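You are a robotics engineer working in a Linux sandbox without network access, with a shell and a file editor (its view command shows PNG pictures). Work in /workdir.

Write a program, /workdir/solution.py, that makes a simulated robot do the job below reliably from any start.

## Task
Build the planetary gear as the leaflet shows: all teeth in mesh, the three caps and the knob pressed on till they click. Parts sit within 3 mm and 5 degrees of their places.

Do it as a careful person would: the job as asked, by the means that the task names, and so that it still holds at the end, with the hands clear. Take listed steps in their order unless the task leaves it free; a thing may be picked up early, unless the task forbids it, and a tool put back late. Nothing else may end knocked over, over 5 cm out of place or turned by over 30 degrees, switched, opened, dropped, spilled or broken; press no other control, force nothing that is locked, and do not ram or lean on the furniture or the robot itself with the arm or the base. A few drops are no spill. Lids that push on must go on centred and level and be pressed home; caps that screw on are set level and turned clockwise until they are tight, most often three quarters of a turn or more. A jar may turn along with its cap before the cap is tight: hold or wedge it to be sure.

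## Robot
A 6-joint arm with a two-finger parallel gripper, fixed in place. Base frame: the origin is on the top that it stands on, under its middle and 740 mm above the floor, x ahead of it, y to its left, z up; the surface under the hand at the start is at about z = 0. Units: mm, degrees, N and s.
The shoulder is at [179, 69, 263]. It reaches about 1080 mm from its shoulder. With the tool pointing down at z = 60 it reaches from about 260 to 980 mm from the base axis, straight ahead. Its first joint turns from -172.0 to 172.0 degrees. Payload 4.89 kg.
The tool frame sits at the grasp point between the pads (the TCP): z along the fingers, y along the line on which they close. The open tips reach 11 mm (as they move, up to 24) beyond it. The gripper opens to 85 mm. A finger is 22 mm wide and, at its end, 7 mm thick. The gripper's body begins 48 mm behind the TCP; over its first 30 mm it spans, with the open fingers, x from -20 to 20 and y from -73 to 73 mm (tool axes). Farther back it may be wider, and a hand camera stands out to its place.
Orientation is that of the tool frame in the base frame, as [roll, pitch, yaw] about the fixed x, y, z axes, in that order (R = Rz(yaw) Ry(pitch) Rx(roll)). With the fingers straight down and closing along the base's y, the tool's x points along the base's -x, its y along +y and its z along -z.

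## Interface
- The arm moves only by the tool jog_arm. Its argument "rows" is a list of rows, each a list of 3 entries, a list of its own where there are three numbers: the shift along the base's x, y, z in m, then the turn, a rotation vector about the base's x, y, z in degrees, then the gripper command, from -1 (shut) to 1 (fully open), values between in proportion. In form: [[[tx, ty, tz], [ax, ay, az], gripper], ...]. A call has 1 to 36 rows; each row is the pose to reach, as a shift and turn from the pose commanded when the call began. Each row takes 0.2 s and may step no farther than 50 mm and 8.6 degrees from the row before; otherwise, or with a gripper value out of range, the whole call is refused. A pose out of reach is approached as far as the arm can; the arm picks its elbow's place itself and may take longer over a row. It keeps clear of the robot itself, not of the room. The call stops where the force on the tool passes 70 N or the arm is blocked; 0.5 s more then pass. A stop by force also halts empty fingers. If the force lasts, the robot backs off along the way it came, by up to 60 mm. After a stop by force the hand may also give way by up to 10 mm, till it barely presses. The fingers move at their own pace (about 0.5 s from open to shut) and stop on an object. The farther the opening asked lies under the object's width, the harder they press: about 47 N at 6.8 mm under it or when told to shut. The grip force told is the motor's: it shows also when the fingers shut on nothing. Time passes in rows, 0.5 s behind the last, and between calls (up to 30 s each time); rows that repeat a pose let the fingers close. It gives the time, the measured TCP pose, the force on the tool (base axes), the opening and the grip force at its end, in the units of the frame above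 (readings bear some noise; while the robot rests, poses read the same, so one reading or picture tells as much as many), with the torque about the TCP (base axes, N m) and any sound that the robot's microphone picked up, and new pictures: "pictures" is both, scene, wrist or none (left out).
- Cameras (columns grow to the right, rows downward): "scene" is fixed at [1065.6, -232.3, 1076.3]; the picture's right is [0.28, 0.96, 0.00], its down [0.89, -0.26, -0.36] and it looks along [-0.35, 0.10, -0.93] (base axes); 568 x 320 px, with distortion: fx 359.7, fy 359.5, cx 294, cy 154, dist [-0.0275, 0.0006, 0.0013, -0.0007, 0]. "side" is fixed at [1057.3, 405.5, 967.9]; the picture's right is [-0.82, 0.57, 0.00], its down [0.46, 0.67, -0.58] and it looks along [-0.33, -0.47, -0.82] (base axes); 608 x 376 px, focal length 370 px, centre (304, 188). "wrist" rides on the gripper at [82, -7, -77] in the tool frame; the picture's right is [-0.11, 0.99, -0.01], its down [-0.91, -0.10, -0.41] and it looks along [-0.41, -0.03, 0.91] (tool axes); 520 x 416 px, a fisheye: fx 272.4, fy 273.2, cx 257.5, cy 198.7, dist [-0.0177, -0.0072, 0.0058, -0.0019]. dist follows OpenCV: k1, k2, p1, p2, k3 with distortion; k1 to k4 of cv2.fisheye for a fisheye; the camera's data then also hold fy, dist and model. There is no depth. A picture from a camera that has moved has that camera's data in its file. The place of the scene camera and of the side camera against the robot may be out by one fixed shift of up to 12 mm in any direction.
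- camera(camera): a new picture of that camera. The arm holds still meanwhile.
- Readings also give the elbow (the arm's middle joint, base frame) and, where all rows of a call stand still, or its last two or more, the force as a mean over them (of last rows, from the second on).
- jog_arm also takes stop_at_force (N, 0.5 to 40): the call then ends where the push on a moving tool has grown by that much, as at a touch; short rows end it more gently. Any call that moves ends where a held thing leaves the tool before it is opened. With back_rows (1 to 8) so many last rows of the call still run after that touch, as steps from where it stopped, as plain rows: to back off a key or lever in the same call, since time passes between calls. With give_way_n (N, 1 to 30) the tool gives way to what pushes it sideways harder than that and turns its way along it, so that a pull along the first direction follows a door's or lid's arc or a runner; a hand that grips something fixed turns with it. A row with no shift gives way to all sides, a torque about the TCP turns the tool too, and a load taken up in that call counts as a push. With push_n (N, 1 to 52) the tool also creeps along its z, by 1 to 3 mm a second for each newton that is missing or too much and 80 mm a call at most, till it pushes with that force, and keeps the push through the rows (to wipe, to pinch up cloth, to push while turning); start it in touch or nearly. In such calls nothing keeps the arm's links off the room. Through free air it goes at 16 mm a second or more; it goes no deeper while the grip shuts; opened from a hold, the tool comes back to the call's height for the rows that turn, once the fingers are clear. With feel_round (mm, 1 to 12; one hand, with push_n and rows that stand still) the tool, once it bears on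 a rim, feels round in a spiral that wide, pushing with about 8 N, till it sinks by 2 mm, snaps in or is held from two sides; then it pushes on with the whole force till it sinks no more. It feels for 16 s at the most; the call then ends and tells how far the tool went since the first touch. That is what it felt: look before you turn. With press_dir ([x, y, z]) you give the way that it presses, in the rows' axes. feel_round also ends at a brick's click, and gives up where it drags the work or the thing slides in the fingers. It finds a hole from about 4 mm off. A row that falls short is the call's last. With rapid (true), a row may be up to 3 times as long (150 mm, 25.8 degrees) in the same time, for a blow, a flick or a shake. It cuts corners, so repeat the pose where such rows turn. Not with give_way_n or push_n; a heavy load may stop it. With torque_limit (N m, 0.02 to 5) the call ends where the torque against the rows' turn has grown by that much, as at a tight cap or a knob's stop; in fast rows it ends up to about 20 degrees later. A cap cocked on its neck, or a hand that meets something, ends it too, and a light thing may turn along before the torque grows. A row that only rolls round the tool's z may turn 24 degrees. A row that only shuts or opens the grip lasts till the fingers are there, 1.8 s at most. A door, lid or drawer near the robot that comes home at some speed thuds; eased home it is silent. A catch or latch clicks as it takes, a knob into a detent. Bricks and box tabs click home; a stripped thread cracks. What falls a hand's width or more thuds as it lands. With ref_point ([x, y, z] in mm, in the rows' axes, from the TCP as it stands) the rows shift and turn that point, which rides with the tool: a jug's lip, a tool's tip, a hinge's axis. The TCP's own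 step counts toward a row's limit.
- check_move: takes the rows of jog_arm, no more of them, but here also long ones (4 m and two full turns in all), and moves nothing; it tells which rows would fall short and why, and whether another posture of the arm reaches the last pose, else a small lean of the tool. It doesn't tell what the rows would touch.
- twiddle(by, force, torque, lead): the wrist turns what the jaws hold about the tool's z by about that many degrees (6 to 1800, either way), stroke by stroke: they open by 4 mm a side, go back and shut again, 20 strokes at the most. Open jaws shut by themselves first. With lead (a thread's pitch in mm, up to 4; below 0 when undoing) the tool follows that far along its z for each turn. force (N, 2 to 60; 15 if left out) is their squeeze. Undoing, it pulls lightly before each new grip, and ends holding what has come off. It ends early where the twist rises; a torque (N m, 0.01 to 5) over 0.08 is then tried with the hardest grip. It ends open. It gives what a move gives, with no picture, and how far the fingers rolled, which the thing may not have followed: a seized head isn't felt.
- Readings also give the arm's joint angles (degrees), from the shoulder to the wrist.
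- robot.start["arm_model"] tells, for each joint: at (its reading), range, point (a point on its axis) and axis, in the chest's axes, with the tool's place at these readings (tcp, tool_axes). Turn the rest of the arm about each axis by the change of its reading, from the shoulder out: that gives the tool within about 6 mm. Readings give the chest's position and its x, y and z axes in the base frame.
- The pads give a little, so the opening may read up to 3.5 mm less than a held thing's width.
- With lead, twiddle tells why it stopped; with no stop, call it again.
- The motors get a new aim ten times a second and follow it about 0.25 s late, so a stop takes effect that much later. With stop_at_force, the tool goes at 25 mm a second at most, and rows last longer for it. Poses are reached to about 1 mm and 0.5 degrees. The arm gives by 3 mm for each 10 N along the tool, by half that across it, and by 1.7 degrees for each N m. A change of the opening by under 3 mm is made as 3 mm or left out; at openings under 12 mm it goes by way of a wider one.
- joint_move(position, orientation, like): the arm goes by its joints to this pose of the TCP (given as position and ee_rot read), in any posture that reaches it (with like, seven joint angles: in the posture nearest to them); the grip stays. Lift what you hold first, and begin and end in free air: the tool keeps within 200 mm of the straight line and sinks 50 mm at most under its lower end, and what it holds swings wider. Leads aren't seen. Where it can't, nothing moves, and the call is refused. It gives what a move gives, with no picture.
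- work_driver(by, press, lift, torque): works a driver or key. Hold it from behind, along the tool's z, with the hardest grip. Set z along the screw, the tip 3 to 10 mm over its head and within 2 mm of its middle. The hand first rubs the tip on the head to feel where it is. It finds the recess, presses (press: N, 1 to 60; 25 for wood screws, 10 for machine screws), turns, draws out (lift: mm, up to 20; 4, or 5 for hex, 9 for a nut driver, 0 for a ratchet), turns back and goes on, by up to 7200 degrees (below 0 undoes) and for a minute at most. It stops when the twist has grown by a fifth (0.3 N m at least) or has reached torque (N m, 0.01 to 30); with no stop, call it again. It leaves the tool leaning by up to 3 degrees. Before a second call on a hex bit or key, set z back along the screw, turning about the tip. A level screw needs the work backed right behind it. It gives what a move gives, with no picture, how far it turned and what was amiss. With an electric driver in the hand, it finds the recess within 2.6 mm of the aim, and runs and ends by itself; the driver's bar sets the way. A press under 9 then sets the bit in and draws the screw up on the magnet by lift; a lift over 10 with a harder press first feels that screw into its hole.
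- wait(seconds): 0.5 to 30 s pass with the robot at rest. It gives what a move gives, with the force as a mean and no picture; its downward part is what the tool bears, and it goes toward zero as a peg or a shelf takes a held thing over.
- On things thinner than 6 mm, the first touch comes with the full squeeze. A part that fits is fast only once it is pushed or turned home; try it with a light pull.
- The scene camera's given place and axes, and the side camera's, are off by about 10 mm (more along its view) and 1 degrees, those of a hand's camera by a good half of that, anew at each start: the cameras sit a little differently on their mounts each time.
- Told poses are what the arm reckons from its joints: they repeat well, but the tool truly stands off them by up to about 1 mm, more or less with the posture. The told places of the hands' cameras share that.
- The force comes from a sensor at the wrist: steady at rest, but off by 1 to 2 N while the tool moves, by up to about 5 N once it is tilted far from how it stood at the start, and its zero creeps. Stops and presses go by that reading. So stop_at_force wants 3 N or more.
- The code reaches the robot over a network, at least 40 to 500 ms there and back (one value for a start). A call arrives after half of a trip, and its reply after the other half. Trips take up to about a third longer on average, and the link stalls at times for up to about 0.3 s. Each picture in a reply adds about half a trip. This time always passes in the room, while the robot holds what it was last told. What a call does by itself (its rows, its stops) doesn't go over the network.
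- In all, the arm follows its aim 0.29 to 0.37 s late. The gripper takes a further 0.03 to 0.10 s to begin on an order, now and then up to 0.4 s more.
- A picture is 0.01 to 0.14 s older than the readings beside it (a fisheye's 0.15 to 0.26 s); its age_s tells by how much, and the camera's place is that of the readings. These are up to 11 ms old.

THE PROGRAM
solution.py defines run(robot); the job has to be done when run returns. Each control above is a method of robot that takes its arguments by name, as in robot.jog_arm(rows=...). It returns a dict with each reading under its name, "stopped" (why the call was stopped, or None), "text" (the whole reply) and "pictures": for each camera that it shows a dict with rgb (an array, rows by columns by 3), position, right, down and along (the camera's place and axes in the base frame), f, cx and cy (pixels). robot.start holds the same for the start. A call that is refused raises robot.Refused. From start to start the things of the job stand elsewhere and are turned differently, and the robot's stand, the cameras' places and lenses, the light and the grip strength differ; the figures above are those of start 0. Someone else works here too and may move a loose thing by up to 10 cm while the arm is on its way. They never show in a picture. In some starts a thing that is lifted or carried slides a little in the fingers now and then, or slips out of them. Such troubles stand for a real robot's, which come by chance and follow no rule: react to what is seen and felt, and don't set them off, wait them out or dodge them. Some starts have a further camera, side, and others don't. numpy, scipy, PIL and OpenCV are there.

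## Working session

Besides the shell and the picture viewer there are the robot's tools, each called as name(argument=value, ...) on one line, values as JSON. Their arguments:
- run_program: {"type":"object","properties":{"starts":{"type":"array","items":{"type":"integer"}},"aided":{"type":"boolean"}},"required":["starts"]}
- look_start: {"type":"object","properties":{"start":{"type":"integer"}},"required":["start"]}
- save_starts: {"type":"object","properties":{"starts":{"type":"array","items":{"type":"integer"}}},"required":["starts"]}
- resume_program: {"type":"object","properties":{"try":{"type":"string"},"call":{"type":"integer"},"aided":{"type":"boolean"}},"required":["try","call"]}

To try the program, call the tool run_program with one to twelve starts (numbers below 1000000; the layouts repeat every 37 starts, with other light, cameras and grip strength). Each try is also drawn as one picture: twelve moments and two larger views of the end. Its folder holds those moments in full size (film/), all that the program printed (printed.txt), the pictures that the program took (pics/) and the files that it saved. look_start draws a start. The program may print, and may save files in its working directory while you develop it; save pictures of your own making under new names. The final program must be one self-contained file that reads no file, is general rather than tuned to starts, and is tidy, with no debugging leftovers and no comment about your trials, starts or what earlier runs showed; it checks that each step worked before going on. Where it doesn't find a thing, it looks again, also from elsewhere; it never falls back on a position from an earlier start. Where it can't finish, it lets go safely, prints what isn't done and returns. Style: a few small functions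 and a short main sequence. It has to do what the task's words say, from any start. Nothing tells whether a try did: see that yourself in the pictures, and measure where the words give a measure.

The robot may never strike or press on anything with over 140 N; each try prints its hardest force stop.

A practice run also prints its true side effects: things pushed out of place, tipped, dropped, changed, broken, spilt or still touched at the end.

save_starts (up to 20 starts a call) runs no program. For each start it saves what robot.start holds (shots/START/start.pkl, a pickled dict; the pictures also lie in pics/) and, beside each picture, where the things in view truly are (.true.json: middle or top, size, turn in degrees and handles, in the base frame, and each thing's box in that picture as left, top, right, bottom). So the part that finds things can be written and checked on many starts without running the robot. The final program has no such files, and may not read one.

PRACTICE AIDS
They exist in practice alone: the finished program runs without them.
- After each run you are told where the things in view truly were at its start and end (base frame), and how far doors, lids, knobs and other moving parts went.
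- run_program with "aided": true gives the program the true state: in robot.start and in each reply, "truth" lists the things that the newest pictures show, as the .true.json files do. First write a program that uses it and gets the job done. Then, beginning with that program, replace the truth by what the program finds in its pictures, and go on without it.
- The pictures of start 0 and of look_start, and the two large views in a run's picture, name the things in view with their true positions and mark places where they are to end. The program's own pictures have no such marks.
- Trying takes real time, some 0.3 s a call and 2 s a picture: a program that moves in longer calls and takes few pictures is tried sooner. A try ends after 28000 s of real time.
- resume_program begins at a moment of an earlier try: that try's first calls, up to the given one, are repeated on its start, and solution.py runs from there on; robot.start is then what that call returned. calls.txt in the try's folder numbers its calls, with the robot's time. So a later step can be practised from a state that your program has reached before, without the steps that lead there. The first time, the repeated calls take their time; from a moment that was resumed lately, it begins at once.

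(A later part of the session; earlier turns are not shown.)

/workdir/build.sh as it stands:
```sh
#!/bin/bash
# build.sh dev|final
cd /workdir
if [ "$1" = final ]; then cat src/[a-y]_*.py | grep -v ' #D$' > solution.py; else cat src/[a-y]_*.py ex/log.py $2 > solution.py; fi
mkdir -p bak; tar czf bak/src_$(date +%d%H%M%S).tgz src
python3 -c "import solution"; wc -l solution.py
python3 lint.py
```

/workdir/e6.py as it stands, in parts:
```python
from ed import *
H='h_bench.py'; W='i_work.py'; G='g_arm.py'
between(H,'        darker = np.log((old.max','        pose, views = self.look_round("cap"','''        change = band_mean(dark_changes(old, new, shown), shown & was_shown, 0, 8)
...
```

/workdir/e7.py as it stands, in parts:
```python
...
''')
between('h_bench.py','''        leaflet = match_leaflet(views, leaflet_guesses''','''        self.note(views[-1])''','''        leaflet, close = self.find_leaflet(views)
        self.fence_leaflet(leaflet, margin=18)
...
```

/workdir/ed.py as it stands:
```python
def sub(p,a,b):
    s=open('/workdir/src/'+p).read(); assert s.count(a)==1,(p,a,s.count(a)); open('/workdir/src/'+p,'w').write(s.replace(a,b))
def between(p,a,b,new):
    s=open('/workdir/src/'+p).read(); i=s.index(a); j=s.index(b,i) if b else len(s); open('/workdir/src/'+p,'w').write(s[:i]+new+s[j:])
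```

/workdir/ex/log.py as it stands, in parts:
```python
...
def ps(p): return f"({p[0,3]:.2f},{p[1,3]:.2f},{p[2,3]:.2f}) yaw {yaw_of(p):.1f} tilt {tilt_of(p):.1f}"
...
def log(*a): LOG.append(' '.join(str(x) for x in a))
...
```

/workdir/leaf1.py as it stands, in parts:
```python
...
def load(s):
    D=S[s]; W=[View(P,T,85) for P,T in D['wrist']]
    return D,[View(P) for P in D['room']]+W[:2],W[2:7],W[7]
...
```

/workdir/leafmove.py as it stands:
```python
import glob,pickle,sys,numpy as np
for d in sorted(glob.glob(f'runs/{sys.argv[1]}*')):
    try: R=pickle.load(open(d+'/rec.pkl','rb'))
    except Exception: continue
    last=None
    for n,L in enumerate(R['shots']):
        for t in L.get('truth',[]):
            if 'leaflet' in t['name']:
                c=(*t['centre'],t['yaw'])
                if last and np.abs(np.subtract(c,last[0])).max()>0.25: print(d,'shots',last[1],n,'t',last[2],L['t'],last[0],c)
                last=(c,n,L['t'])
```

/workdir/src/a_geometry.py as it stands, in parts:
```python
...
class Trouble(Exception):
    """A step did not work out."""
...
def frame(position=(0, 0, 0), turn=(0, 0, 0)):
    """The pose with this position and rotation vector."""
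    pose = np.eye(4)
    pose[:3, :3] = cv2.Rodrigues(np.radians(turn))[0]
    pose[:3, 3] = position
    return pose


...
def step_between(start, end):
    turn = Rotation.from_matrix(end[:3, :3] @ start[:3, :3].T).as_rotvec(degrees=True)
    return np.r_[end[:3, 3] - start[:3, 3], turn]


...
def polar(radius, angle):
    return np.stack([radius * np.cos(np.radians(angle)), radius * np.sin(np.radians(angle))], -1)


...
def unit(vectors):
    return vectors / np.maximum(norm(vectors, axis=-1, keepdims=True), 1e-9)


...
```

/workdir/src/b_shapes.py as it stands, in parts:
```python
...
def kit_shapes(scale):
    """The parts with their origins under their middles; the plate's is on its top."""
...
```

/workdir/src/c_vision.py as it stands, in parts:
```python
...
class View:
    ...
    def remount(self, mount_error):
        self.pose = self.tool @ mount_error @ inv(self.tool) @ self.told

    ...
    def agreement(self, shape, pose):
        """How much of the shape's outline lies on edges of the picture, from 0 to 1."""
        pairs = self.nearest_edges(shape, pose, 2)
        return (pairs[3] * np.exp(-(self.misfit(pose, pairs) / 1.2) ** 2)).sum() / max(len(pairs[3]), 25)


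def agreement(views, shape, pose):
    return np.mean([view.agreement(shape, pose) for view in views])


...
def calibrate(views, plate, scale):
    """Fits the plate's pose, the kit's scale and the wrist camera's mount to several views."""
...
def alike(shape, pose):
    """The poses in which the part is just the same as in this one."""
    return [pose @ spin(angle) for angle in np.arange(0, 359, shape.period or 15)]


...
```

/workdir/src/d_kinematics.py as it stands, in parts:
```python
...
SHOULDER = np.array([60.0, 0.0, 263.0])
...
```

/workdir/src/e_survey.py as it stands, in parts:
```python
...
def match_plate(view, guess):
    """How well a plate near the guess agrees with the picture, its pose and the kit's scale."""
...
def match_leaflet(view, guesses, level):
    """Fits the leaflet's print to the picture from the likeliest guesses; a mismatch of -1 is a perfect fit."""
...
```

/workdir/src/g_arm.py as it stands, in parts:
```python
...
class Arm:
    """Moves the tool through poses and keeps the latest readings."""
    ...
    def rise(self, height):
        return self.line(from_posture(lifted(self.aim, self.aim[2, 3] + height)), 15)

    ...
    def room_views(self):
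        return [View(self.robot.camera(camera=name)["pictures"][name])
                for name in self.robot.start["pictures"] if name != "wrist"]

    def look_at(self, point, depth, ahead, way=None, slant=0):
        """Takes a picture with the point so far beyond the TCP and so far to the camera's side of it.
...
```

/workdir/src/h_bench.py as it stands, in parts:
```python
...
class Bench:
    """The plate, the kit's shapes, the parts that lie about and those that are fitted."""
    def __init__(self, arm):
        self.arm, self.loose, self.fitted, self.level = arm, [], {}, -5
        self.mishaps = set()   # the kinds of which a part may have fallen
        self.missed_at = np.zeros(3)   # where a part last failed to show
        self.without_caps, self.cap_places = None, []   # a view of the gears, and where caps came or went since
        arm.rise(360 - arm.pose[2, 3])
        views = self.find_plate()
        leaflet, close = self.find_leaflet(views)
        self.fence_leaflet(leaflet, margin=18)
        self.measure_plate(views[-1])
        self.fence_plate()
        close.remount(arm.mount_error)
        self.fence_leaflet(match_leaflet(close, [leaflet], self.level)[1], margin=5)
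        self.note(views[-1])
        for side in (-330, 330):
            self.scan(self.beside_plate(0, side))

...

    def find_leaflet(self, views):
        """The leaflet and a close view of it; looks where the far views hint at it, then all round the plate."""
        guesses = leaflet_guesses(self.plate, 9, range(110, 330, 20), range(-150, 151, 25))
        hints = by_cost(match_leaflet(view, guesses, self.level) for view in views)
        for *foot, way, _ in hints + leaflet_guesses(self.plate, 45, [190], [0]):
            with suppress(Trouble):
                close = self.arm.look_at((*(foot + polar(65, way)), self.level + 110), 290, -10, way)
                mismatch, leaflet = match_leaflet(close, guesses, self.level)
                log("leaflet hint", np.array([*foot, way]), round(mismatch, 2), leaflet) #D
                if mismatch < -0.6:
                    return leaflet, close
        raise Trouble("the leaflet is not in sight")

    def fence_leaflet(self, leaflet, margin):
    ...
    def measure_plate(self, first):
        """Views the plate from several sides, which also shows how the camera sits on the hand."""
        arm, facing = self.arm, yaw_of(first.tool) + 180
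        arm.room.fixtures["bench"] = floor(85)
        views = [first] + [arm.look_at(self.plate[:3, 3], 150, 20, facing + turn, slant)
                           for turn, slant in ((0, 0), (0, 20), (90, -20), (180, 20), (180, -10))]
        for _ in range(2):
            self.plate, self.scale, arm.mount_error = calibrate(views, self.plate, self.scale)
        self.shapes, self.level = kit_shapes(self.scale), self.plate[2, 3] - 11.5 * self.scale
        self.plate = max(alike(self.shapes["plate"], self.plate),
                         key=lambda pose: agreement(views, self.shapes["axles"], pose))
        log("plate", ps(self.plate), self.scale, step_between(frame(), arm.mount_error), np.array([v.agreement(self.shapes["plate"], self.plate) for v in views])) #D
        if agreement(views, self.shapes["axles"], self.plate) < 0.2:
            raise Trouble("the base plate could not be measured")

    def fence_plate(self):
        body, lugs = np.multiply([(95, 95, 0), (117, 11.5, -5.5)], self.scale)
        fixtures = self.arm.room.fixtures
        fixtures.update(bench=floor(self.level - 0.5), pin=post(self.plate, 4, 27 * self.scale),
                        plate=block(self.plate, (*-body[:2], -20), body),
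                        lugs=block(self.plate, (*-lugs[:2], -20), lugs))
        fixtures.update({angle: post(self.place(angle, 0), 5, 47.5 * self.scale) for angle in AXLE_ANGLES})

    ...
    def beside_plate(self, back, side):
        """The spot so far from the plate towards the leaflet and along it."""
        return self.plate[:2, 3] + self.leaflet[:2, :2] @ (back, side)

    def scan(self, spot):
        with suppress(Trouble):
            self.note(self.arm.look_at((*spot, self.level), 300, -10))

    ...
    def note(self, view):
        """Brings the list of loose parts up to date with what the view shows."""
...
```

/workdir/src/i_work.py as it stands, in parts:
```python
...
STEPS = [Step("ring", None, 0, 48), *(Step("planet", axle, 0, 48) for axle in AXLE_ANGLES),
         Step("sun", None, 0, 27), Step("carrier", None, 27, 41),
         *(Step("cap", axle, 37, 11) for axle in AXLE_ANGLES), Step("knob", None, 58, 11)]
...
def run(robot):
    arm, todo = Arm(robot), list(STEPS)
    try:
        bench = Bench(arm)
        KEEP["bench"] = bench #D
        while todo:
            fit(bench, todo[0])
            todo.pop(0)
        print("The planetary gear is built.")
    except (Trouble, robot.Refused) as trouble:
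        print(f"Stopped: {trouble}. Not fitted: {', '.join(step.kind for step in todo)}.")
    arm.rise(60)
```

```bash
cd /workdir && cat leafset.py && cat > ax1.py <<'EOF'
from leaf1 import *
for s in sorted(S)[int(sys.argv[1])::2]:
    if s in (32,33,35,36): continue
    D,views,pv,close=load(s); t=time.time()
    m,plate,scale=match_plate(views[-1],D['plate'][:2,3]+(15,-20))
    V=[views[-1]]+pv
    for _ in range(2): plate,scale,me=calibrate(V,plate,scale)
    sh=kit_shapes(scale)
    a=sorted(agreement(V,sh['axles'],p) for p in alike(sh['plate'],plate))
    print(s,f'plate {m:.2f}',np.round(a,2),f'{scale:.3f} {time.time()-t:.0f}s',flush=True)
EOF
export OMP_NUM_THREADS=1; (timeout 560 python3 ax1.py 0 > l0.txt 2>&1 &) ; timeout 560 python3 ax1.py 1 > l1.txt 2>&1; sleep 5; cat l0.txt l1.txt | sort -n | awk '{printf "%s | ", $0} NR%3==0{print ""}'
```

```text
from dev import *
import os
# true leaflet per layout
TRUE={}
for d in sorted(glob.glob('runs/0*')):
    k=int(d.split('start')[1].split('_')[0])%37 if d.split('start')[1].isdigit() else None
    if k is None or k in TRUE or not os.path.exists(d+'/rec.pkl'): continue
    R=pickle.load(open(d+'/rec.pkl','rb'))
    if not isinstance(R,dict) or 'leaflet' not in R or 'shots' not in R: continue
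    T=[x for L in R['shots'] for x in L.get('truth',[]) if 'leaflet' in x['name']]
    if not T: continue
    t=T[0]; c=np.array(t['centre'])
    way=min((t['yaw']+90,t['yaw']-90),key=lambda a:abs(wrapped(a-bearing(c[:2]-R['plate'][:2,3]))))
    TRUE[k]=dict(leaflet=np.array([*(c[:2]-polar(t['size'][1]/2,way)),way,t['size'][0]]),plate=R['plate'],level=R['level'],scale=R['scale'])
print(len(TRUE))
def pic(f):
    P=json.load(open(f[:-3]+'json')); P['rgb']=cv2.imread(f)[...,::-1].copy(); return P
def cam(P):
    M=frame(P['position']); M[:3,:3]=Rotation.from_matrix(np.c_[P['right'],P['down'],P['along']]).as_matrix(); return M
S={}
for d in sorted(glob.glob('runs/0*'),reverse=True):
    s=d.split('start')[1]
    if not s.isdigit() or int(d[5:8])<12 or int(s) in S: continue
    F=sorted(glob.glob(d+'/pics/*.png'),key=lambda f:int(f.split('/')[-1].split('_')[0]))
    W=[f for f in F if 'wrist' in f]
    if len(W)<11: continue
    if os.path.exists(d+'/rec.pkl'):
        R=pickle.load(open(d+'/rec.pkl','rb')); L=R['shots'][0]; mount=inv(toolof(L))@cam(L['pictures']['wrist']); rot=L['ee_rot']
    else:
        mount=inv(DOWN)@cam(pic(W[0])); mount[:3,3]=(82,-3,-77); rot=None
    room=[pic(f) for f in F if 'wrist' not in f and 0<int(f.split('/')[-1].split('_')[0])<5]
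    wr=[(P,cam(P)@inv(mount)) for P in map(pic,W[1:9])]
    S[int(s)]=dict(room=room,wrist=wr,run=d,**TRUE[int(s)%37])
    if int(s)%9==0: print(s,rot,mount[:3,3],len(room))
pickle.dump(S,open('leafset.pkl','wb')); print(len(S))
for k,t in sorted(TRUE.items()):
    l=t['leaflet']; print(k,apply(inv(frame((*l[:2],0),(0,0,l[2]))),t['plate'][:3,3])[:2],l[3],round(wrapped(yaw_of(t['plate'])-l[2]),1),end=' | ')
0 plate 0.69 [0.   0.   0.01 0.36] 0.960 11s | 1 plate 0.59 [0.01 0.02 0.02 0.44] 0.993 11s | 2 plate 0.67 [0.   0.01 0.01 0.43] 0.944 11s | 
3 plate 0.60 [0.   0.01 0.01 0.39] 1.067 11s | 4 plate 0.69 [0.   0.01 0.01 0.4 ] 1.053 11s | 5 plate 0.71 [0.01 0.02 0.02 0.46] 0.997 11s | 
6 plate 0.68 [0.02 0.02 0.03 0.43] 1.070 10s | 7 plate 0.64 [0.   0.01 0.01 0.41] 0.966 10s | 8 plate 0.60 [0.   0.01 0.01 0.4 ] 1.058 10s | 
9 plate 0.73 [0.03 0.03 0.04 0.43] 0.996 10s | 10 plate 0.64 [0.   0.   0.01 0.4 ] 1.044 10s | 11 plate 0.53 [0.   0.01 0.01 0.4 ] 1.021 11s | 
12 plate 0.63 [0.01 0.01 0.02 0.39] 0.975 10s | 13 plate 0.64 [0.   0.01 0.01 0.45] 0.949 11s | 14 plate 0.71 [0.02 0.03 0.03 0.4 ] 1.044 10s | 
15 plate 0.71 [0.01 0.01 0.02 0.43] 1.040 10s | 16 plate 0.66 [0.01 0.02 0.02 0.44] 0.938 10s | 17 plate 0.58 [0.01 0.02 0.02 0.41] 0.984 10s | 
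18 plate 0.54 [0.01 0.01 0.01 0.42] 0.983 10s | 19 plate 0.63 [0.02 0.03 0.04 0.43] 1.023 11s | 20 plate 0.58 [0.02 0.03 0.03 0.42] 1.010 10s | 
21 plate 0.69 [0.01 0.02 0.02 0.44] 1.020 10s | 22 plate 0.66 [0.   0.   0.   0.37] 1.006 10s | 23 plate 0.57 [0.03 0.03 0.03 0.37] 0.958 10s | 
24 plate 0.72 [0.03 0.03 0.04 0.43] 0.973 11s | 25 plate 0.71 [0.   0.01 0.01 0.41] 1.014 10s | 26 plate 0.72 [0.   0.01 0.01 0.42] 1.036 11s | 
27 plate 0.62 [0.03 0.04 0.04 0.4 ] 1.071 11s | 28 plate 0.70 [0.03 0.03 0.04 0.42] 0.963 10s | 29 plate 0.57 [0.01 0.02 0.02 0.42] 0.963 10s | 
30 plate 0.69 [0.03 0.04 0.04 0.44] 1.063 10s | 31 plate 0.61 [0.   0.01 0.01 0.42] 1.000 10s | 34 plate 0.47 [0.   0.   0.01 0.37] 1.000 10s | 
38 plate 0.64 [0.02 0.03 0.03 0.4 ] 0.990 10s | 43 plate 0.49 [0.01 0.02 0.02 0.42] 1.075 10s | 44 plate 0.55 [0.   0.01 0.01 0.4 ] 0.959 10s | 
45 plate 0.67 [0.   0.01 0.01 0.43] 1.050 10s | 46 plate 0.61 [0.   0.01 0.01 0.45] 0.996 10s | 50 plate 0.54 [0.01 0.02 0.02 0.41] 0.955 10s | 
52 plate 0.52 [0.   0.   0.01 0.41] 1.040 10s | 55 plate 0.64 [0.   0.01 0.01 0.4 ] 0.978 10s | 62 plate 0.57 [0.   0.01 0.01 0.37] 1.017 10s | 
71 plate 0.67 [0.01 0.02 0.03 0.42] 1.000 10s | 72 plate 0.61 [0.01 0.02 0.03 0.41] 0.944 10s | 75 plate 0.67 [0.03 0.03 0.03 0.43] 0.986 10s | 
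76 plate 0.66 [0.   0.01 0.01 0.44] 0.946 10s | 89 plate 0.71 [0.01 0.02 0.02 0.43] 1.037 10s | 111 plate 0.71 [0.   0.01 0.01 0.41] 0.963 11s | 
112 plate 0.64 [0.02 0.02 0.03 0.4 ] 0.981 10s | 113 plate 0.61 [0.   0.01 0.01 0.41] 0.942 11s | 114 plate 0.49 [0.   0.01 0.01 0.32] 1.070 11s | 
115 plate 0.67 [0.01 0.01 0.01 0.42] 1.058 10s | 116 plate 0.66 [0.   0.01 0.01 0.41] 0.988 11s | 117 plate 0.65 [0.02 0.02 0.03 0.41] 1.065 10s | 
118 plate 0.58 [0.   0.01 0.01 0.38] 0.963 10s | 119 plate 0.61 [0.01 0.01 0.02 0.42] 1.055 10s | 120 plate 0.75 [0.   0.   0.   0.44] 0.986 10s | 
121 plate 0.51 [0.   0.01 0.02 0.43] 1.050 10s | 122 plate 0.58 [0.   0.01 0.01 0.43] 1.017 10s | 123 plate 0.71 [0.   0.01 0.01 0.4 ] 0.973 10s | 
124 plate 0.55 [0.   0.01 0.01 0.41] 0.957 10s | 125 plate 0.69 [0.03 0.03 0.04 0.39] 1.049 10s | 126 plate 0.58 [0.   0.01 0.01 0.4 ] 1.039 10s | 
127 plate 0.68 [0.02 0.03 0.03 0.42] 0.937 11s | 128 plate 0.53 [0.02 0.02 0.03 0.42] 0.992 10s | 129 plate 0.64 [0.   0.01 0.01 0.42] 0.976 10s | 
130 plate 0.61 [0.   0.01 0.02 0.44] 1.013 10s | 131 plate 0.65 [0.   0.01 0.01 0.41] 1.011 10s | 132 plate 0.63 [0.   0.01 0.01 0.4 ] 1.020 10s | 
133 plate 0.71 [0.   0.01 0.01 0.44] 1.006 11s | 134 plate 0.54 [0.01 0.02 0.02 0.37] 0.955 10s | 135 plate 0.69 [0.   0.01 0.01 0.41] 0.978 10s | 
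136 plate 0.69 [0.   0.01 0.01 0.4 ] 1.015 10s | 137 plate 0.70 [0.   0.01 0.01 0.42] 1.039 10s | 138 plate 0.58 [0.03 0.04 0.04 0.41] 1.071 11s | 
139 plate 0.55 [0.   0.01 0.01 0.38] 0.958 11s | 140 plate 0.64 [0.03 0.04 0.04 0.38] 0.964 11s | 141 plate 0.66 [0.03 0.04 0.05 0.43] 1.064 11s | 
142 plate 0.67 [0.   0.01 0.01 0.4 ] 0.999 11s | 143 plate 0.59 [0.   0.01 0.01 0.43] 1.070 11s | 144 plate 0.70 [0.   0.01 0.01 0.45] 1.066 12s | 
145 plate 0.70 [0.   0.   0.01 0.39] 1.000 11s | 
```

run_program(starts=[135,117,45,140,55])

```text
start 135: the program ran to its end; ended at 498 s after 309 calls; force stops 0; side effects: none; picture: runs/032_start135/film.png
truly, at the start (base frame, mm): ring gear middle [824.0, -369.0, 1.0], turned 12.0 degrees; planet gear middle [331.0, -9.0, 7.0], turned -92.0 degrees; planet gear middle [271.0, -388.0, 7.0], turned -4.0 degrees; planet gear middle [260.0, -296.0, 7.0], turned 169.0 degrees; sun gear middle [700.0, -212.0, 27.0], turned -11.0 degrees; planet carrier middle [138.0, -307.0, -1.0], turned 143.0 degrees; axle cap middle [741.0, -59.0, 2.0], turned 39.0 degrees; axle cap middle [635.0, -369.0, 2.0], turned -33.0 degrees; axle cap middle [795.0, -137.0, 2.0], turned -16.0 degrees; drive knob middle [277.0, -121.0, 6.0], turned -48.0 degrees; gear leaflet middle [517.0, -540.0, 125.0], turned -178.0 degrees
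truly, at the end (base frame, mm): ring gear middle [503.0, -246.0, 13.0], turned 90.0 degrees; planet gear middle [469.0, -227.0, 19.0], turned -105.0 degrees; planet gear middle [537.0, -226.0, 19.0], turned 40.0 degrees; planet gear middle [504.0, -285.0, 19.0], turned -177.0 degrees; sun gear middle [503.0, -246.0, 39.0], turned -10.0 degrees; planet carrier middle [503.0, -256.0, 36.0], turned -180.0 degrees; axle cap middle [537.0, -226.0, 49.0], turned -47.0 degrees; axle cap middle [503.0, -285.0, 49.0], turned -137.0 degrees; axle cap middle [469.0, -226.0, 49.0], turned 75.0 degrees; drive knob middle [503.0, -246.0, 74.0], turned 8.0 degrees; gear leaflet middle [517.0, -540.0, 125.0], turned -178.0 degrees
The planetary gear is built.

start 117: the program ran to its end; ended at 613 s after 334 calls; force stops 0; side effects: none; picture: runs/032_start117/film.png
truly, at the start (base frame, mm): ring gear middle [271.0, 826.0, 2.0], turned -14.0 degrees; planet gear middle [89.0, 157.0, 8.0], turned -128.0 degrees; planet gear middle [59.0, 589.0, 8.0], turned 106.0 degrees; planet gear middle [26.0, 366.0, 8.0], turned 122.0 degrees; sun gear middle [335.0, 413.0, 30.0], turned -64.0 degrees; planet carrier middle [374.0, 182.0, 0.0], turned -102.0 degrees; axle cap middle [341.0, 611.0, 3.0], turned 126.0 degrees; axle cap middle [213.0, 963.0, 3.0], turned -6.0 degrees; axle cap middle [149.0, 763.0, 3.0], turned -22.0 degrees; drive knob middle [250.0, 279.0, 7.0], turned -167.0 degrees; gear leaflet middle [494.0, 599.0, 126.0], turned -83.0 degrees
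truly, at the end (base frame, mm): ring gear middle [216.0, 582.0, 14.0], turned -123.0 degrees; planet gear middle [197.0, 542.0, 21.0], turned 42.0 degrees; planet gear middle [259.0, 585.0, 21.0], turned 115.0 degrees; planet gear middle [191.0, 617.0, 21.0], turned 90.0 degrees; sun gear middle [216.0, 581.0, 43.0], turned -11.0 degrees; planet carrier middle [210.0, 590.0, 40.0], turned 35.0 degrees; axle cap middle [258.0, 585.0, 55.0], turned 88.0 degrees; axle cap middle [197.0, 542.0, 55.0], turned -25.0 degrees; axle cap middle [191.0, 617.0, 55.0], turned 42.0 degrees; drive knob middle [216.0, 581.0, 82.0], turned -131.0 degrees; gear leaflet middle [494.0, 599.0, 126.0], turned -83.0 degrees
Going on with the carrier: the carrier seems to have moved.
The planetary gear is built.

start 45: the program ran to its end; ended at 670 s after 331 calls; force stops 0; side effects: none; picture: runs/032_start45/film.png
truly, at the start (base frame, mm): ring gear middle [672.0, -12.0, -2.0], turned 174.0 degrees; planet gear middle [668.0, 504.0, 5.0], turned -173.0 degrees; planet gear middle [831.0, 413.0, 5.0], turned 154.0 degrees; planet gear middle [733.0, 417.0, 5.0], turned -98.0 degrees; sun gear middle [847.0, 56.0, 27.0], turned 18.0 degrees; planet carrier middle [908.0, 194.0, -4.0], turned -64.0 degrees; axle cap middle [963.0, 56.0, 0.0], turned 124.0 degrees; axle cap middle [907.0, -26.0, 0.0], turned 103.0 degrees; axle cap middle [825.0, -10.0, 0.0], turned -107.0 degrees; drive knob middle [822.0, 640.0, 4.0], turned -104.0 degrees; gear leaflet middle [469.0, 235.0, 116.0], turned 87.0 degrees
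truly, at the end (base frame, mm): ring gear middle [745.0, 225.0, 11.0], turned -148.0 degrees; planet gear middle [768.0, 261.0, 17.0], turned 95.0 degrees; planet gear middle [765.0, 188.0, 17.0], turned 165.0 degrees; planet gear middle [703.0, 226.0, 17.0], turned -98.0 degrees; sun gear middle [746.0, 225.0, 39.0], turned 14.0 degrees; planet carrier middle [751.0, 234.0, 37.0], turned -32.0 degrees; axle cap middle [765.0, 188.0, 51.0], turned -177.0 degrees; axle cap middle [768.0, 261.0, 51.0], turned -107.0 degrees; axle cap middle [703.0, 226.0, 51.0], turned -153.0 degrees; drive knob middle [746.0, 225.0, 77.0], turned -145.0 degrees; gear leaflet middle [469.0, 235.0, 116.0], turned 87.0 degrees
Going on with the ring: the ring seems to have moved.
The planetary gear is built.

start 140: the program ran to its end; ended at 470 s after 301 calls; force stops 0; side effects: none; picture: runs/032_start140/film.png
truly, at the start (base frame, mm): ring gear middle [760.0, -116.0, 5.0], turned 156.0 degrees; planet gear middle [786.0, 330.0, 11.0], turned 14.0 degrees; planet gear middle [875.0, 287.0, 11.0], turned -113.0 degrees; planet gear middle [662.0, 412.0, 11.0], turned -46.0 degrees; sun gear middle [842.0, -242.0, 31.0], turned -6.0 degrees; planet carrier middle [745.0, 561.0, 3.0], turned 158.0 degrees; axle cap middle [926.0, 142.0, 6.0], turned 33.0 degrees; axle cap middle [922.0, 98.0, 6.0], turned -159.0 degrees; axle cap middle [864.0, 1.0, 6.0], turned 35.0 degrees; drive knob middle [616.0, 240.0, 10.0], turned 8.0 degrees; gear leaflet middle [481.0, 63.0, 124.0], turned 89.0 degrees
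truly, at the end (base frame, mm): ring gear middle [760.0, 171.0, 16.0], turned 160.0 degrees; planet gear middle [722.0, 169.0, 22.0], turned -39.0 degrees; planet gear middle [782.0, 140.0, 22.0], turned -113.0 degrees; planet gear middle [777.0, 207.0, 22.0], turned -112.0 degrees; sun gear middle [761.0, 172.0, 42.0], turned 15.0 degrees; planet carrier middle [751.0, 172.0, 39.0], turned 94.0 degrees; axle cap middle [722.0, 169.0, 52.0], turned -51.0 degrees; axle cap middle [782.0, 140.0, 52.0], turned -143.0 degrees; axle cap middle [777.0, 207.0, 52.0], turned 20.0 degrees; drive knob middle [761.0, 172.0, 76.0], turned -17.0 degrees; gear leaflet middle [481.0, 63.0, 124.0], turned 89.0 degrees
The planetary gear is built.

start 55: the program ran to its end; ended at 609 s after 313 calls; force stops 0; side effects: none; picture: runs/032_start55/film.png
truly, at the start (base frame, mm): ring gear middle [668.0, -95.0, 5.0], turned 45.0 degrees; planet gear middle [730.0, 449.0, 11.0], turned 109.0 degrees; planet gear middle [629.0, 752.0, 11.0], turned 66.0 degrees; planet gear middle [900.0, 568.0, 11.0], turned 67.0 degrees; sun gear middle [779.0, 146.0, 31.0], turned -167.0 degrees; planet carrier middle [436.0, 624.0, 3.0], turned 23.0 degrees; axle cap middle [646.0, 187.0, 6.0], turned -90.0 degrees; axle cap middle [571.0, 417.0, 6.0], turned -42.0 degrees; axle cap middle [833.0, 28.0, 6.0], turned -141.0 degrees; drive knob middle [616.0, 155.0, 10.0], turned 133.0 degrees
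truly, at the end (base frame, mm): ring gear middle [664.0, 288.0, 17.0], turned 156.0 degrees; planet gear middle [625.0, 288.0, 23.0], turned 51.0 degrees; planet gear middle [684.0, 323.0, 23.0], turned 51.0 degrees; planet gear middle [684.0, 255.0, 23.0], turned 123.0 degrees; sun gear middle [665.0, 288.0, 43.0], turned -137.0 degrees; planet carrier middle [669.0, 297.0, 41.0], turned -29.0 degrees; axle cap middle [684.0, 254.0, 54.0], turned -71.0 degrees; axle cap middle [625.0, 288.0, 54.0], turned 15.0 degrees; axle cap middle [683.0, 323.0, 54.0], turned 157.0 degrees; drive knob middle [665.0, 288.0, 78.0], turned 128.0 degrees; gear leaflet middle [374.0, 199.0, 135.0], turned 92.0 degrees
The planetary gear is built.
```

```bash
cd /workdir && grep -h "plate guess" runs/*/log.txt | sed -E 's/.*\] ([-0-9.]+) .*/\1/' | sort -n | head -30 | cut -c1-5 | tr '\n' ' '; echo; for d in runs/032_*; do echo $d; grep -E "leaflet|^cpu|PRESS" $d/log.txt; done; python3 leafmove.py 032
```

```text
0.473 0.482 0.484 0.484 0.485 0.510 0.510 0.512 0.518 0.524 0.526 0.527 0.529 0.529 0.532 0.532 0.532 0.533 0.536 0.543 0.553 0.554 0.561 0.564 0.567 0.567 0.568 0.569 0.569 0.571 
runs/032_start117
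leaflet hint [394.91 568.62   7.08] -0.76 [401.12 591.61   6.62 407.24]
leaflet (401.12,591.61,-5.00) yaw 6.6 tilt 0.0 407.24037017951275 2
leaflet (399.01,588.93,-6.47) yaw 6.6 tilt 0.0 411.4657332189198 7
cpu 79.06320507299999
runs/032_start135
leaflet hint [ 526.45 -430.07  271.54] -0.75 [ 510.3  -446.87  271.58  415.67]
leaflet (510.30,-446.87,-5.00) yaw -88.4 tilt 0.0 415.6707323760605 2
leaflet (514.14,-444.29,-5.22) yaw -88.4 tilt 0.0 413.2722566534496 7
cpu 55.95053003
runs/032_start140
leaflet hint [547.42  -9.28 180.34] -0.77 [567.94  64.47 180.   395.11]
leaflet (567.94,64.47,-5.00) yaw 180.0 tilt 0.0 395.1050179358572 2
leaflet (572.63,63.77,-2.14) yaw 179.7 tilt 0.0 394.76746657846365 7
cpu 56.599719013
runs/032_start45
leaflet hint [550.45 220.55 178.62] -0.76 [556.21 229.44 177.19 384.08]
leaflet (556.21,229.44,-5.00) yaw 177.2 tilt 0.0 384.0807152685544 2
leaflet (558.79,229.42,-9.25) yaw 177.0 tilt 0.0 388.24699438583133 7
cpu 83.276680487
runs/032_start55
leaflet hint [419.19 254.1  183.89] -0.78 [478.36 199.83 182.09 431.31]
leaflet (478.36,199.83,-5.00) yaw -177.9 tilt 0.0 431.31009806934685 2
leaflet (473.70,200.44,-2.37) yaw -177.9 tilt 0.0 427.1333793295357 7
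cpu 57.160902805
```

View /workdir/runs/032_start135/film.png

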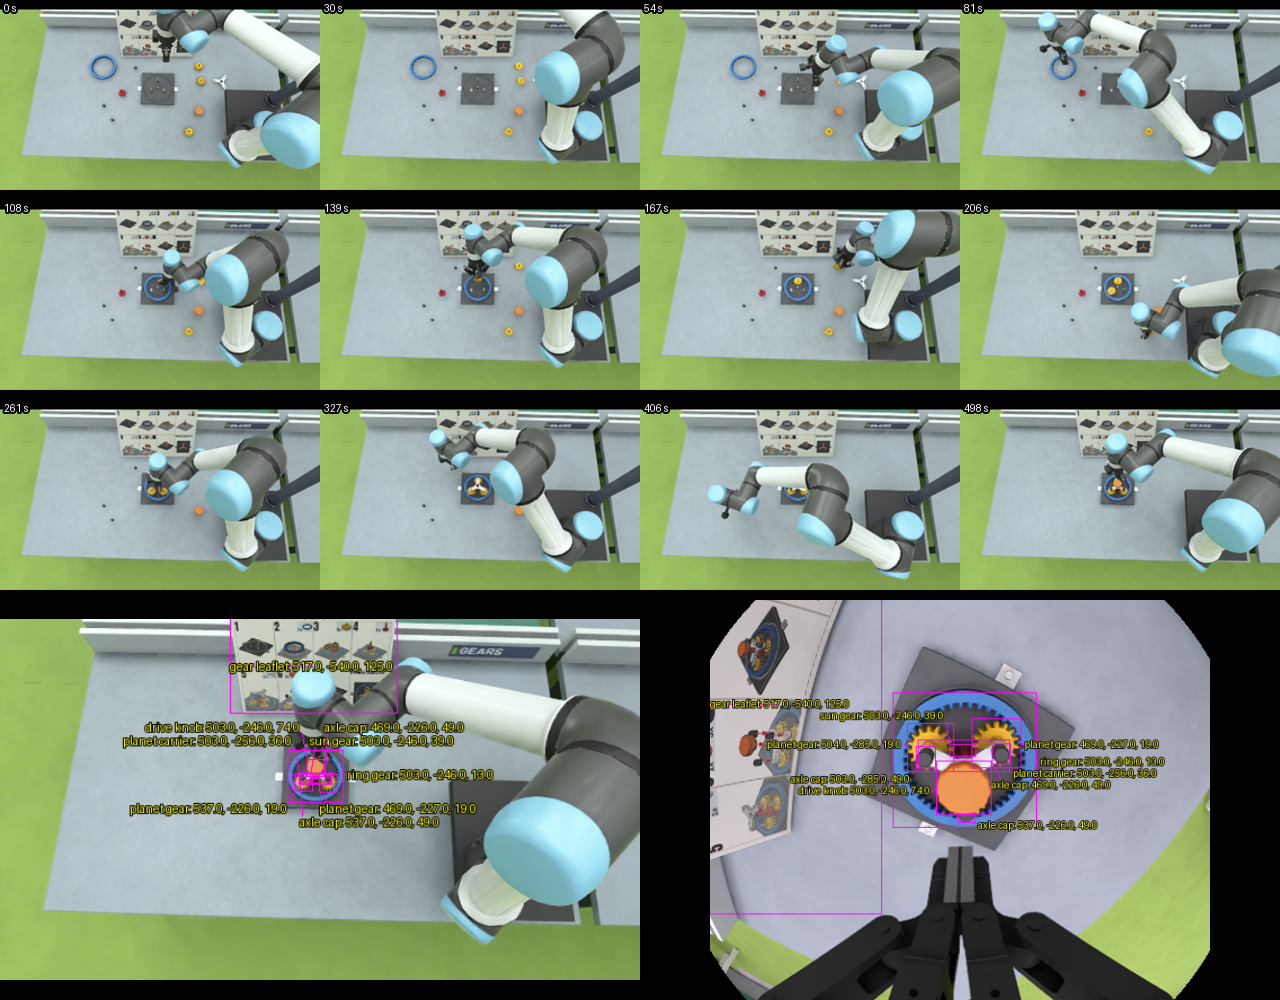

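```bash
cd /workdir && cat > ax2.py <<'EOF'
from leaf1 import *
rng=np.random.default_rng(int(sys.argv[1]))
out=[]
for s in sorted(S)[int(sys.argv[1])::2]:
    D,views,pv,close=load(s)
    for v in (views[-1],views[-2],close):
        for k in range(2):
            eye=v.pose[:3,3]; c=eye+v.pose[:3,2]*(-eye[2]/v.pose[2,2])
            g=c[:2]+rng.uniform(-260,260,2)
            if norm(g-D['plate'][:2,3])<140: continue
            m,p,sc=match_plate(v,g); out.append((round(m,2),s,round(norm(p[:2,3]-D['plate'][:2,3]))))
print(len(out),sorted(out)[-12:])
EOF
export OMP_NUM_THREADS=1; (timeout 560 python3 ax2.py 0 > l0.txt 2>&1 &) ; timeout 560 python3 ax2.py 1 > l1.txt 2>&1; sleep 15; cat l0.txt l1.txt | sed 's/np.float64//g'
```

```text
(no output)
```

```bash
cd /workdir && sed -i 's/sorted(S)\[int(sys.argv\[1\])::2\]/sorted(S)[int(sys.argv[1])::5]/' ax2.py && export OMP_NUM_THREADS=1; (timeout 560 python3 ax2.py 0 > l0.txt 2>&1 &) ; timeout 560 python3 ax2.py 1 > l1.txt 2>&1; sleep 15; cat l0.txt l1.txt | sed 's/np.float64//g'
```

```text
(no output)
```

```bash
cd /workdir && sed -i 's/out.append((round(m,2),s,round(norm(p\[:2,3\]-D\[.plate.\]\[:2,3\]))))/print(round(m,2),s,round(norm(p[:2,3]-D["plate"][:2,3])),flush=True)/' ax2.py && grep -n print ax2.py && export OMP_NUM_THREADS=1; (timeout 500 python3 ax2.py 0 > l0.txt 2>&1 &) ; timeout 500 python3 ax2.py 1 > l1.txt 2>&1; cat l0.txt l1.txt | wc -l;  cat l0.txt l1.txt | sort -n | tail -8
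```

```text
11:            m,p,sc=match_plate(v,g); print(round(m,2),s,round(norm(p[:2,3]-D["plate"][:2,3])),flush=True)
12:print(len(out),sorted(out)[-12:])
107
0.41 11 296
0.41 35 745
0.42 25 309
0.42 30 281
0.43 10 388
0.44 1 371
0.44 31 289
0.48 5 287
```

```bash
cd /workdir && cat > e8.py <<'EOF'
from ed import *
between('h_bench.py','''        arm.rise(360 - arm.pose[2, 3])''','''    def find_leaflet(''','''
    def survey(self):
        """Finds and measures the plate and the leaflet, and notes the parts that lie about."""
        self.arm.rise(360 - self.arm.pose[2, 3])
        for views in self.plate_sightings():
            with suppress(Trouble):
                leaflet, close = self.find_leaflet(views)
                self.fence_leaflet(leaflet, margin=18)
                self.measure_plate(views[-1])
                break
        else:
            raise Trouble("the base plate and its leaflet are not in sight")
        self.fence_plate()
        close.remount(self.arm.mount_error)
        self.fence_leaflet(match_leaflet(close, [leaflet], self.level)[1], margin=5)
        self.note(views[-1])
        for side in (-330, 330):
            self.scan(self.beside_plate(0, side))

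    def plate_sightings(self):
        """Takes each thing that looks like the plate for it in turn, and gives the views that led there."""
        arm = self.arm
        for way in (0, -60, 60, -30):
            views = arm.room_views() + [arm.view()]
            for guess in plate_guesses(views):
                with suppress(Trouble):
                    view = arm.look_at((*guess, 0), 360, -10)
                    match, self.plate, self.scale = match_plate(view, guess)
                    log("plate guess", guess, match, ps(self.plate)) #D
                    if match > 0.35:
                        yield views + [view]
            with suppress(Trouble):
                arm.look_at((*polar(600, way), 0), 420, -10)

''')
between('h_bench.py','''            self.plate, self.scale, arm.mount_error = calibrate''','''    def fence_plate(''','''            self.plate, self.scale, mount_error = calibrate(views, self.plate, self.scale)
        self.shapes = kit_shapes(self.scale)
        self.plate = max(alike(self.shapes["plate"], self.plate),
                         key=lambda pose: agreement(views, self.shapes["axles"], pose))
        log("plate", ps(self.plate), self.scale, step_between(frame(), mount_error), np.array([v.agreement(self.shapes["plate"], self.plate) for v in views]), agreement(views, self.shapes["axles"], self.plate)) #D
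        if agreement(views, self.shapes["axles"], self.plate) < 0.2:
            raise Trouble("the base plate's axles do not show")
        arm.mount_error, self.level = mount_error, self.plate[2, 3] - 11.5 * self.scale

''')
between('i_work.py','''    arm, todo = Arm(robot), list(STEPS)''','''        while todo:''','''    bench, todo = Bench(Arm(robot)), list(STEPS)
    try:
        bench.survey()
        KEEP["bench"] = bench #D
''')
sub('i_work.py','''for step in todo)}.")
    arm.rise(60)''','''for step in todo)}.")
    bench.arm.rise(60)''')
EOF
python3 e8.py && cat > ex/falseplate.py <<'EOF'


_pg=plate_guesses; _mp=match_plate; FAKE=[]
def plate_guesses(views):
    G=_pg(views); g=G[0]; u=unit(g-SHOULDER[:2]); w=np.array([-u[1],u[0]])
    FAKE[:]=[g+w*230, g-w*200-u*100]
    return FAKE+G
def match_plate(view,guess):
    m,p,s=_mp(view,guess); log('  real match',m)
    return (0.5 if any(guess is f for f in FAKE) else m),p,s
STEPS[:]=STEPS[:2]
EOF
./build.sh dev ex/falseplate.py
```

```text
1536 solution.py
unused: ['__getattr__']
```

run_program(starts=[135,45,117,114])

```text
start 135: the program ran to its end; ended at 304 s after 145 calls; force stops 0; side effects: none; picture: runs/033_start135/film.png
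truly, at the start (base frame, mm): ring gear middle [824.0, -369.0, 1.0], turned 12.0 degrees; planet gear middle [331.0, -9.0, 7.0], turned -92.0 degrees; planet gear middle [271.0, -388.0, 7.0], turned -4.0 degrees; planet gear middle [260.0, -296.0, 7.0], turned 169.0 degrees; sun gear middle [700.0, -212.0, 27.0], turned -11.0 degrees; planet carrier middle [138.0, -307.0, -1.0], turned 143.0 degrees; axle cap middle [741.0, -59.0, 2.0], turned 39.0 degrees; axle cap middle [635.0, -369.0, 2.0], turned -33.0 degrees; axle cap middle [795.0, -137.0, 2.0], turned -16.0 degrees; drive knob middle [277.0, -121.0, 6.0], turned -48.0 degrees; gear leaflet middle [517.0, -540.0, 125.0], turned -178.0 degrees
truly, at the end (base frame, mm): ring gear middle [503.0, -247.0, 13.0], turned 89.0 degrees; planet gear middle [331.0, -9.0, 7.0], turned -92.0 degrees; planet gear middle [271.0, -388.0, 7.0], turned -4.0 degrees; planet gear middle [503.0, -285.0, 19.0], turned -176.0 degrees; sun gear middle [700.0, -212.0, 27.0], turned -11.0 degrees; planet carrier middle [138.0, -307.0, -1.0], turned 143.0 degrees; axle cap middle [741.0, -59.0, 2.0], turned 39.0 degrees; axle cap middle [635.0, -369.0, 2.0], turned -33.0 degrees; axle cap middle [795.0, -137.0, 2.0], turned -16.0 degrees; drive knob middle [277.0, -121.0, 6.0], turned -48.0 degrees; gear leaflet middle [517.0, -540.0, 125.0], turned -178.0 degrees
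The planetary gear is built.

start 45: the program ran to its end; ended at 357 s after 145 calls; force stops 0; side effects: none; picture: runs/033_start45/film.png
truly, at the start (base frame, mm): ring gear middle [672.0, -12.0, -2.0], turned 174.0 degrees; planet gear middle [668.0, 504.0, 5.0], turned -173.0 degrees; planet gear middle [831.0, 413.0, 5.0], turned 154.0 degrees; planet gear middle [733.0, 417.0, 5.0], turned -98.0 degrees; sun gear middle [847.0, 56.0, 27.0], turned 18.0 degrees; planet carrier middle [908.0, 194.0, -4.0], turned -64.0 degrees; axle cap middle [963.0, 56.0, 0.0], turned 124.0 degrees; axle cap middle [907.0, -26.0, 0.0], turned 103.0 degrees; axle cap middle [825.0, -10.0, 0.0], turned -107.0 degrees; drive knob middle [822.0, 640.0, 4.0], turned -104.0 degrees; gear leaflet middle [469.0, 235.0, 116.0], turned 87.0 degrees
truly, at the end (base frame, mm): ring gear middle [745.0, 225.0, 11.0], turned 177.0 degrees; planet gear middle [668.0, 504.0, 5.0], turned -173.0 degrees; planet gear middle [831.0, 413.0, 5.0], turned 154.0 degrees; planet gear middle [703.0, 226.0, 17.0], turned -100.0 degrees; sun gear middle [847.0, 56.0, 27.0], turned 18.0 degrees; planet carrier middle [908.0, 194.0, -4.0], turned -64.0 degrees; axle cap middle [963.0, 56.0, 0.0], turned 124.0 degrees; axle cap middle [907.0, -26.0, 0.0], turned 103.0 degrees; axle cap middle [825.0, -10.0, 0.0], turned -107.0 degrees; drive knob middle [822.0, 640.0, 4.0], turned -104.0 degrees; gear leaflet middle [469.0, 235.0, 116.0], turned 87.0 degrees
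The planetary gear is built.

start 117: the program ran to its end; ended at 351 s after 162 calls; force stops 0; side effects: none; picture: runs/033_start117/film.png
truly, at the start (base frame, mm): ring gear middle [271.0, 826.0, 2.0], turned -14.0 degrees; planet gear middle [89.0, 157.0, 8.0], turned -128.0 degrees; planet gear middle [59.0, 589.0, 8.0], turned 106.0 degrees; planet gear middle [26.0, 366.0, 8.0], turned 122.0 degrees; sun gear middle [335.0, 413.0, 30.0], turned -64.0 degrees; planet carrier middle [374.0, 182.0, 0.0], turned -102.0 degrees; axle cap middle [341.0, 611.0, 3.0], turned 126.0 degrees; axle cap middle [213.0, 963.0, 3.0], turned -6.0 degrees; axle cap middle [149.0, 763.0, 3.0], turned -22.0 degrees; drive knob middle [250.0, 279.0, 7.0], turned -167.0 degrees; gear leaflet middle [494.0, 599.0, 126.0], turned -83.0 degrees
truly, at the end (base frame, mm): ring gear middle [216.0, 582.0, 14.0], turned -123.0 degrees; planet gear middle [89.0, 157.0, 8.0], turned -128.0 degrees; planet gear middle [258.0, 585.0, 21.0], turned 114.0 degrees; planet gear middle [26.0, 366.0, 8.0], turned 122.0 degrees; sun gear middle [335.0, 413.0, 30.0], turned -64.0 degrees; planet carrier middle [374.0, 182.0, 0.0], turned -102.0 degrees; axle cap middle [341.0, 611.0, 3.0], turned 126.0 degrees; axle cap middle [213.0, 963.0, 3.0], turned -6.0 degrees; axle cap middle [149.0, 763.0, 3.0], turned -22.0 degrees; drive knob middle [250.0, 279.0, 7.0], turned -167.0 degrees; gear leaflet middle [494.0, 599.0, 126.0], turned -83.0 degrees
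The planetary gear is built.

start 114: the program ran to its end; ended at 306 s after 146 calls; force stops 0; side effects: none; picture: runs/033_start114/film.png
truly, at the start (base frame, mm): ring gear middle [876.0, -349.0, 4.0], turned -177.0 degrees; planet gear middle [447.0, -419.0, 10.0], turned 6.0 degrees; planet gear middle [408.0, -233.0, 10.0], turned 36.0 degrees; planet gear middle [359.0, -389.0, 10.0], turned 53.0 degrees; sun gear middle [585.0, -433.0, 33.0], turned 155.0 degrees; planet carrier middle [259.0, -231.0, 2.0], turned -1.0 degrees; axle cap middle [729.0, 0.0, 5.0], turned 112.0 degrees; axle cap middle [742.0, -344.0, 5.0], turned 24.0 degrees; axle cap middle [594.0, -143.0, 5.0], turned 146.0 degrees; drive knob middle [494.0, -103.0, 9.0], turned 123.0 degrees
truly, at the end (base frame, mm): ring gear middle [541.0, -291.0, 17.0], turned 155.0 degrees; planet gear middle [447.0, -419.0, 10.0], turned 6.0 degrees; planet gear middle [539.0, -334.0, 23.0], turned 133.0 degrees; planet gear middle [359.0, -389.0, 10.0], turned 53.0 degrees; sun gear middle [585.0, -433.0, 33.0], turned 155.0 degrees; planet carrier middle [259.0, -231.0, 2.0], turned -1.0 degrees; axle cap middle [729.0, 0.0, 5.0], turned 112.0 degrees; axle cap middle [742.0, -344.0, 5.0], turned 24.0 degrees; axle cap middle [594.0, -143.0, 5.0], turned 146.0 degrees; drive knob middle [494.0, -103.0, 9.0], turned 123.0 degrees; gear leaflet middle [530.0, -570.0, 136.0], turned 178.0 degrees
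The planetary gear is built.
```

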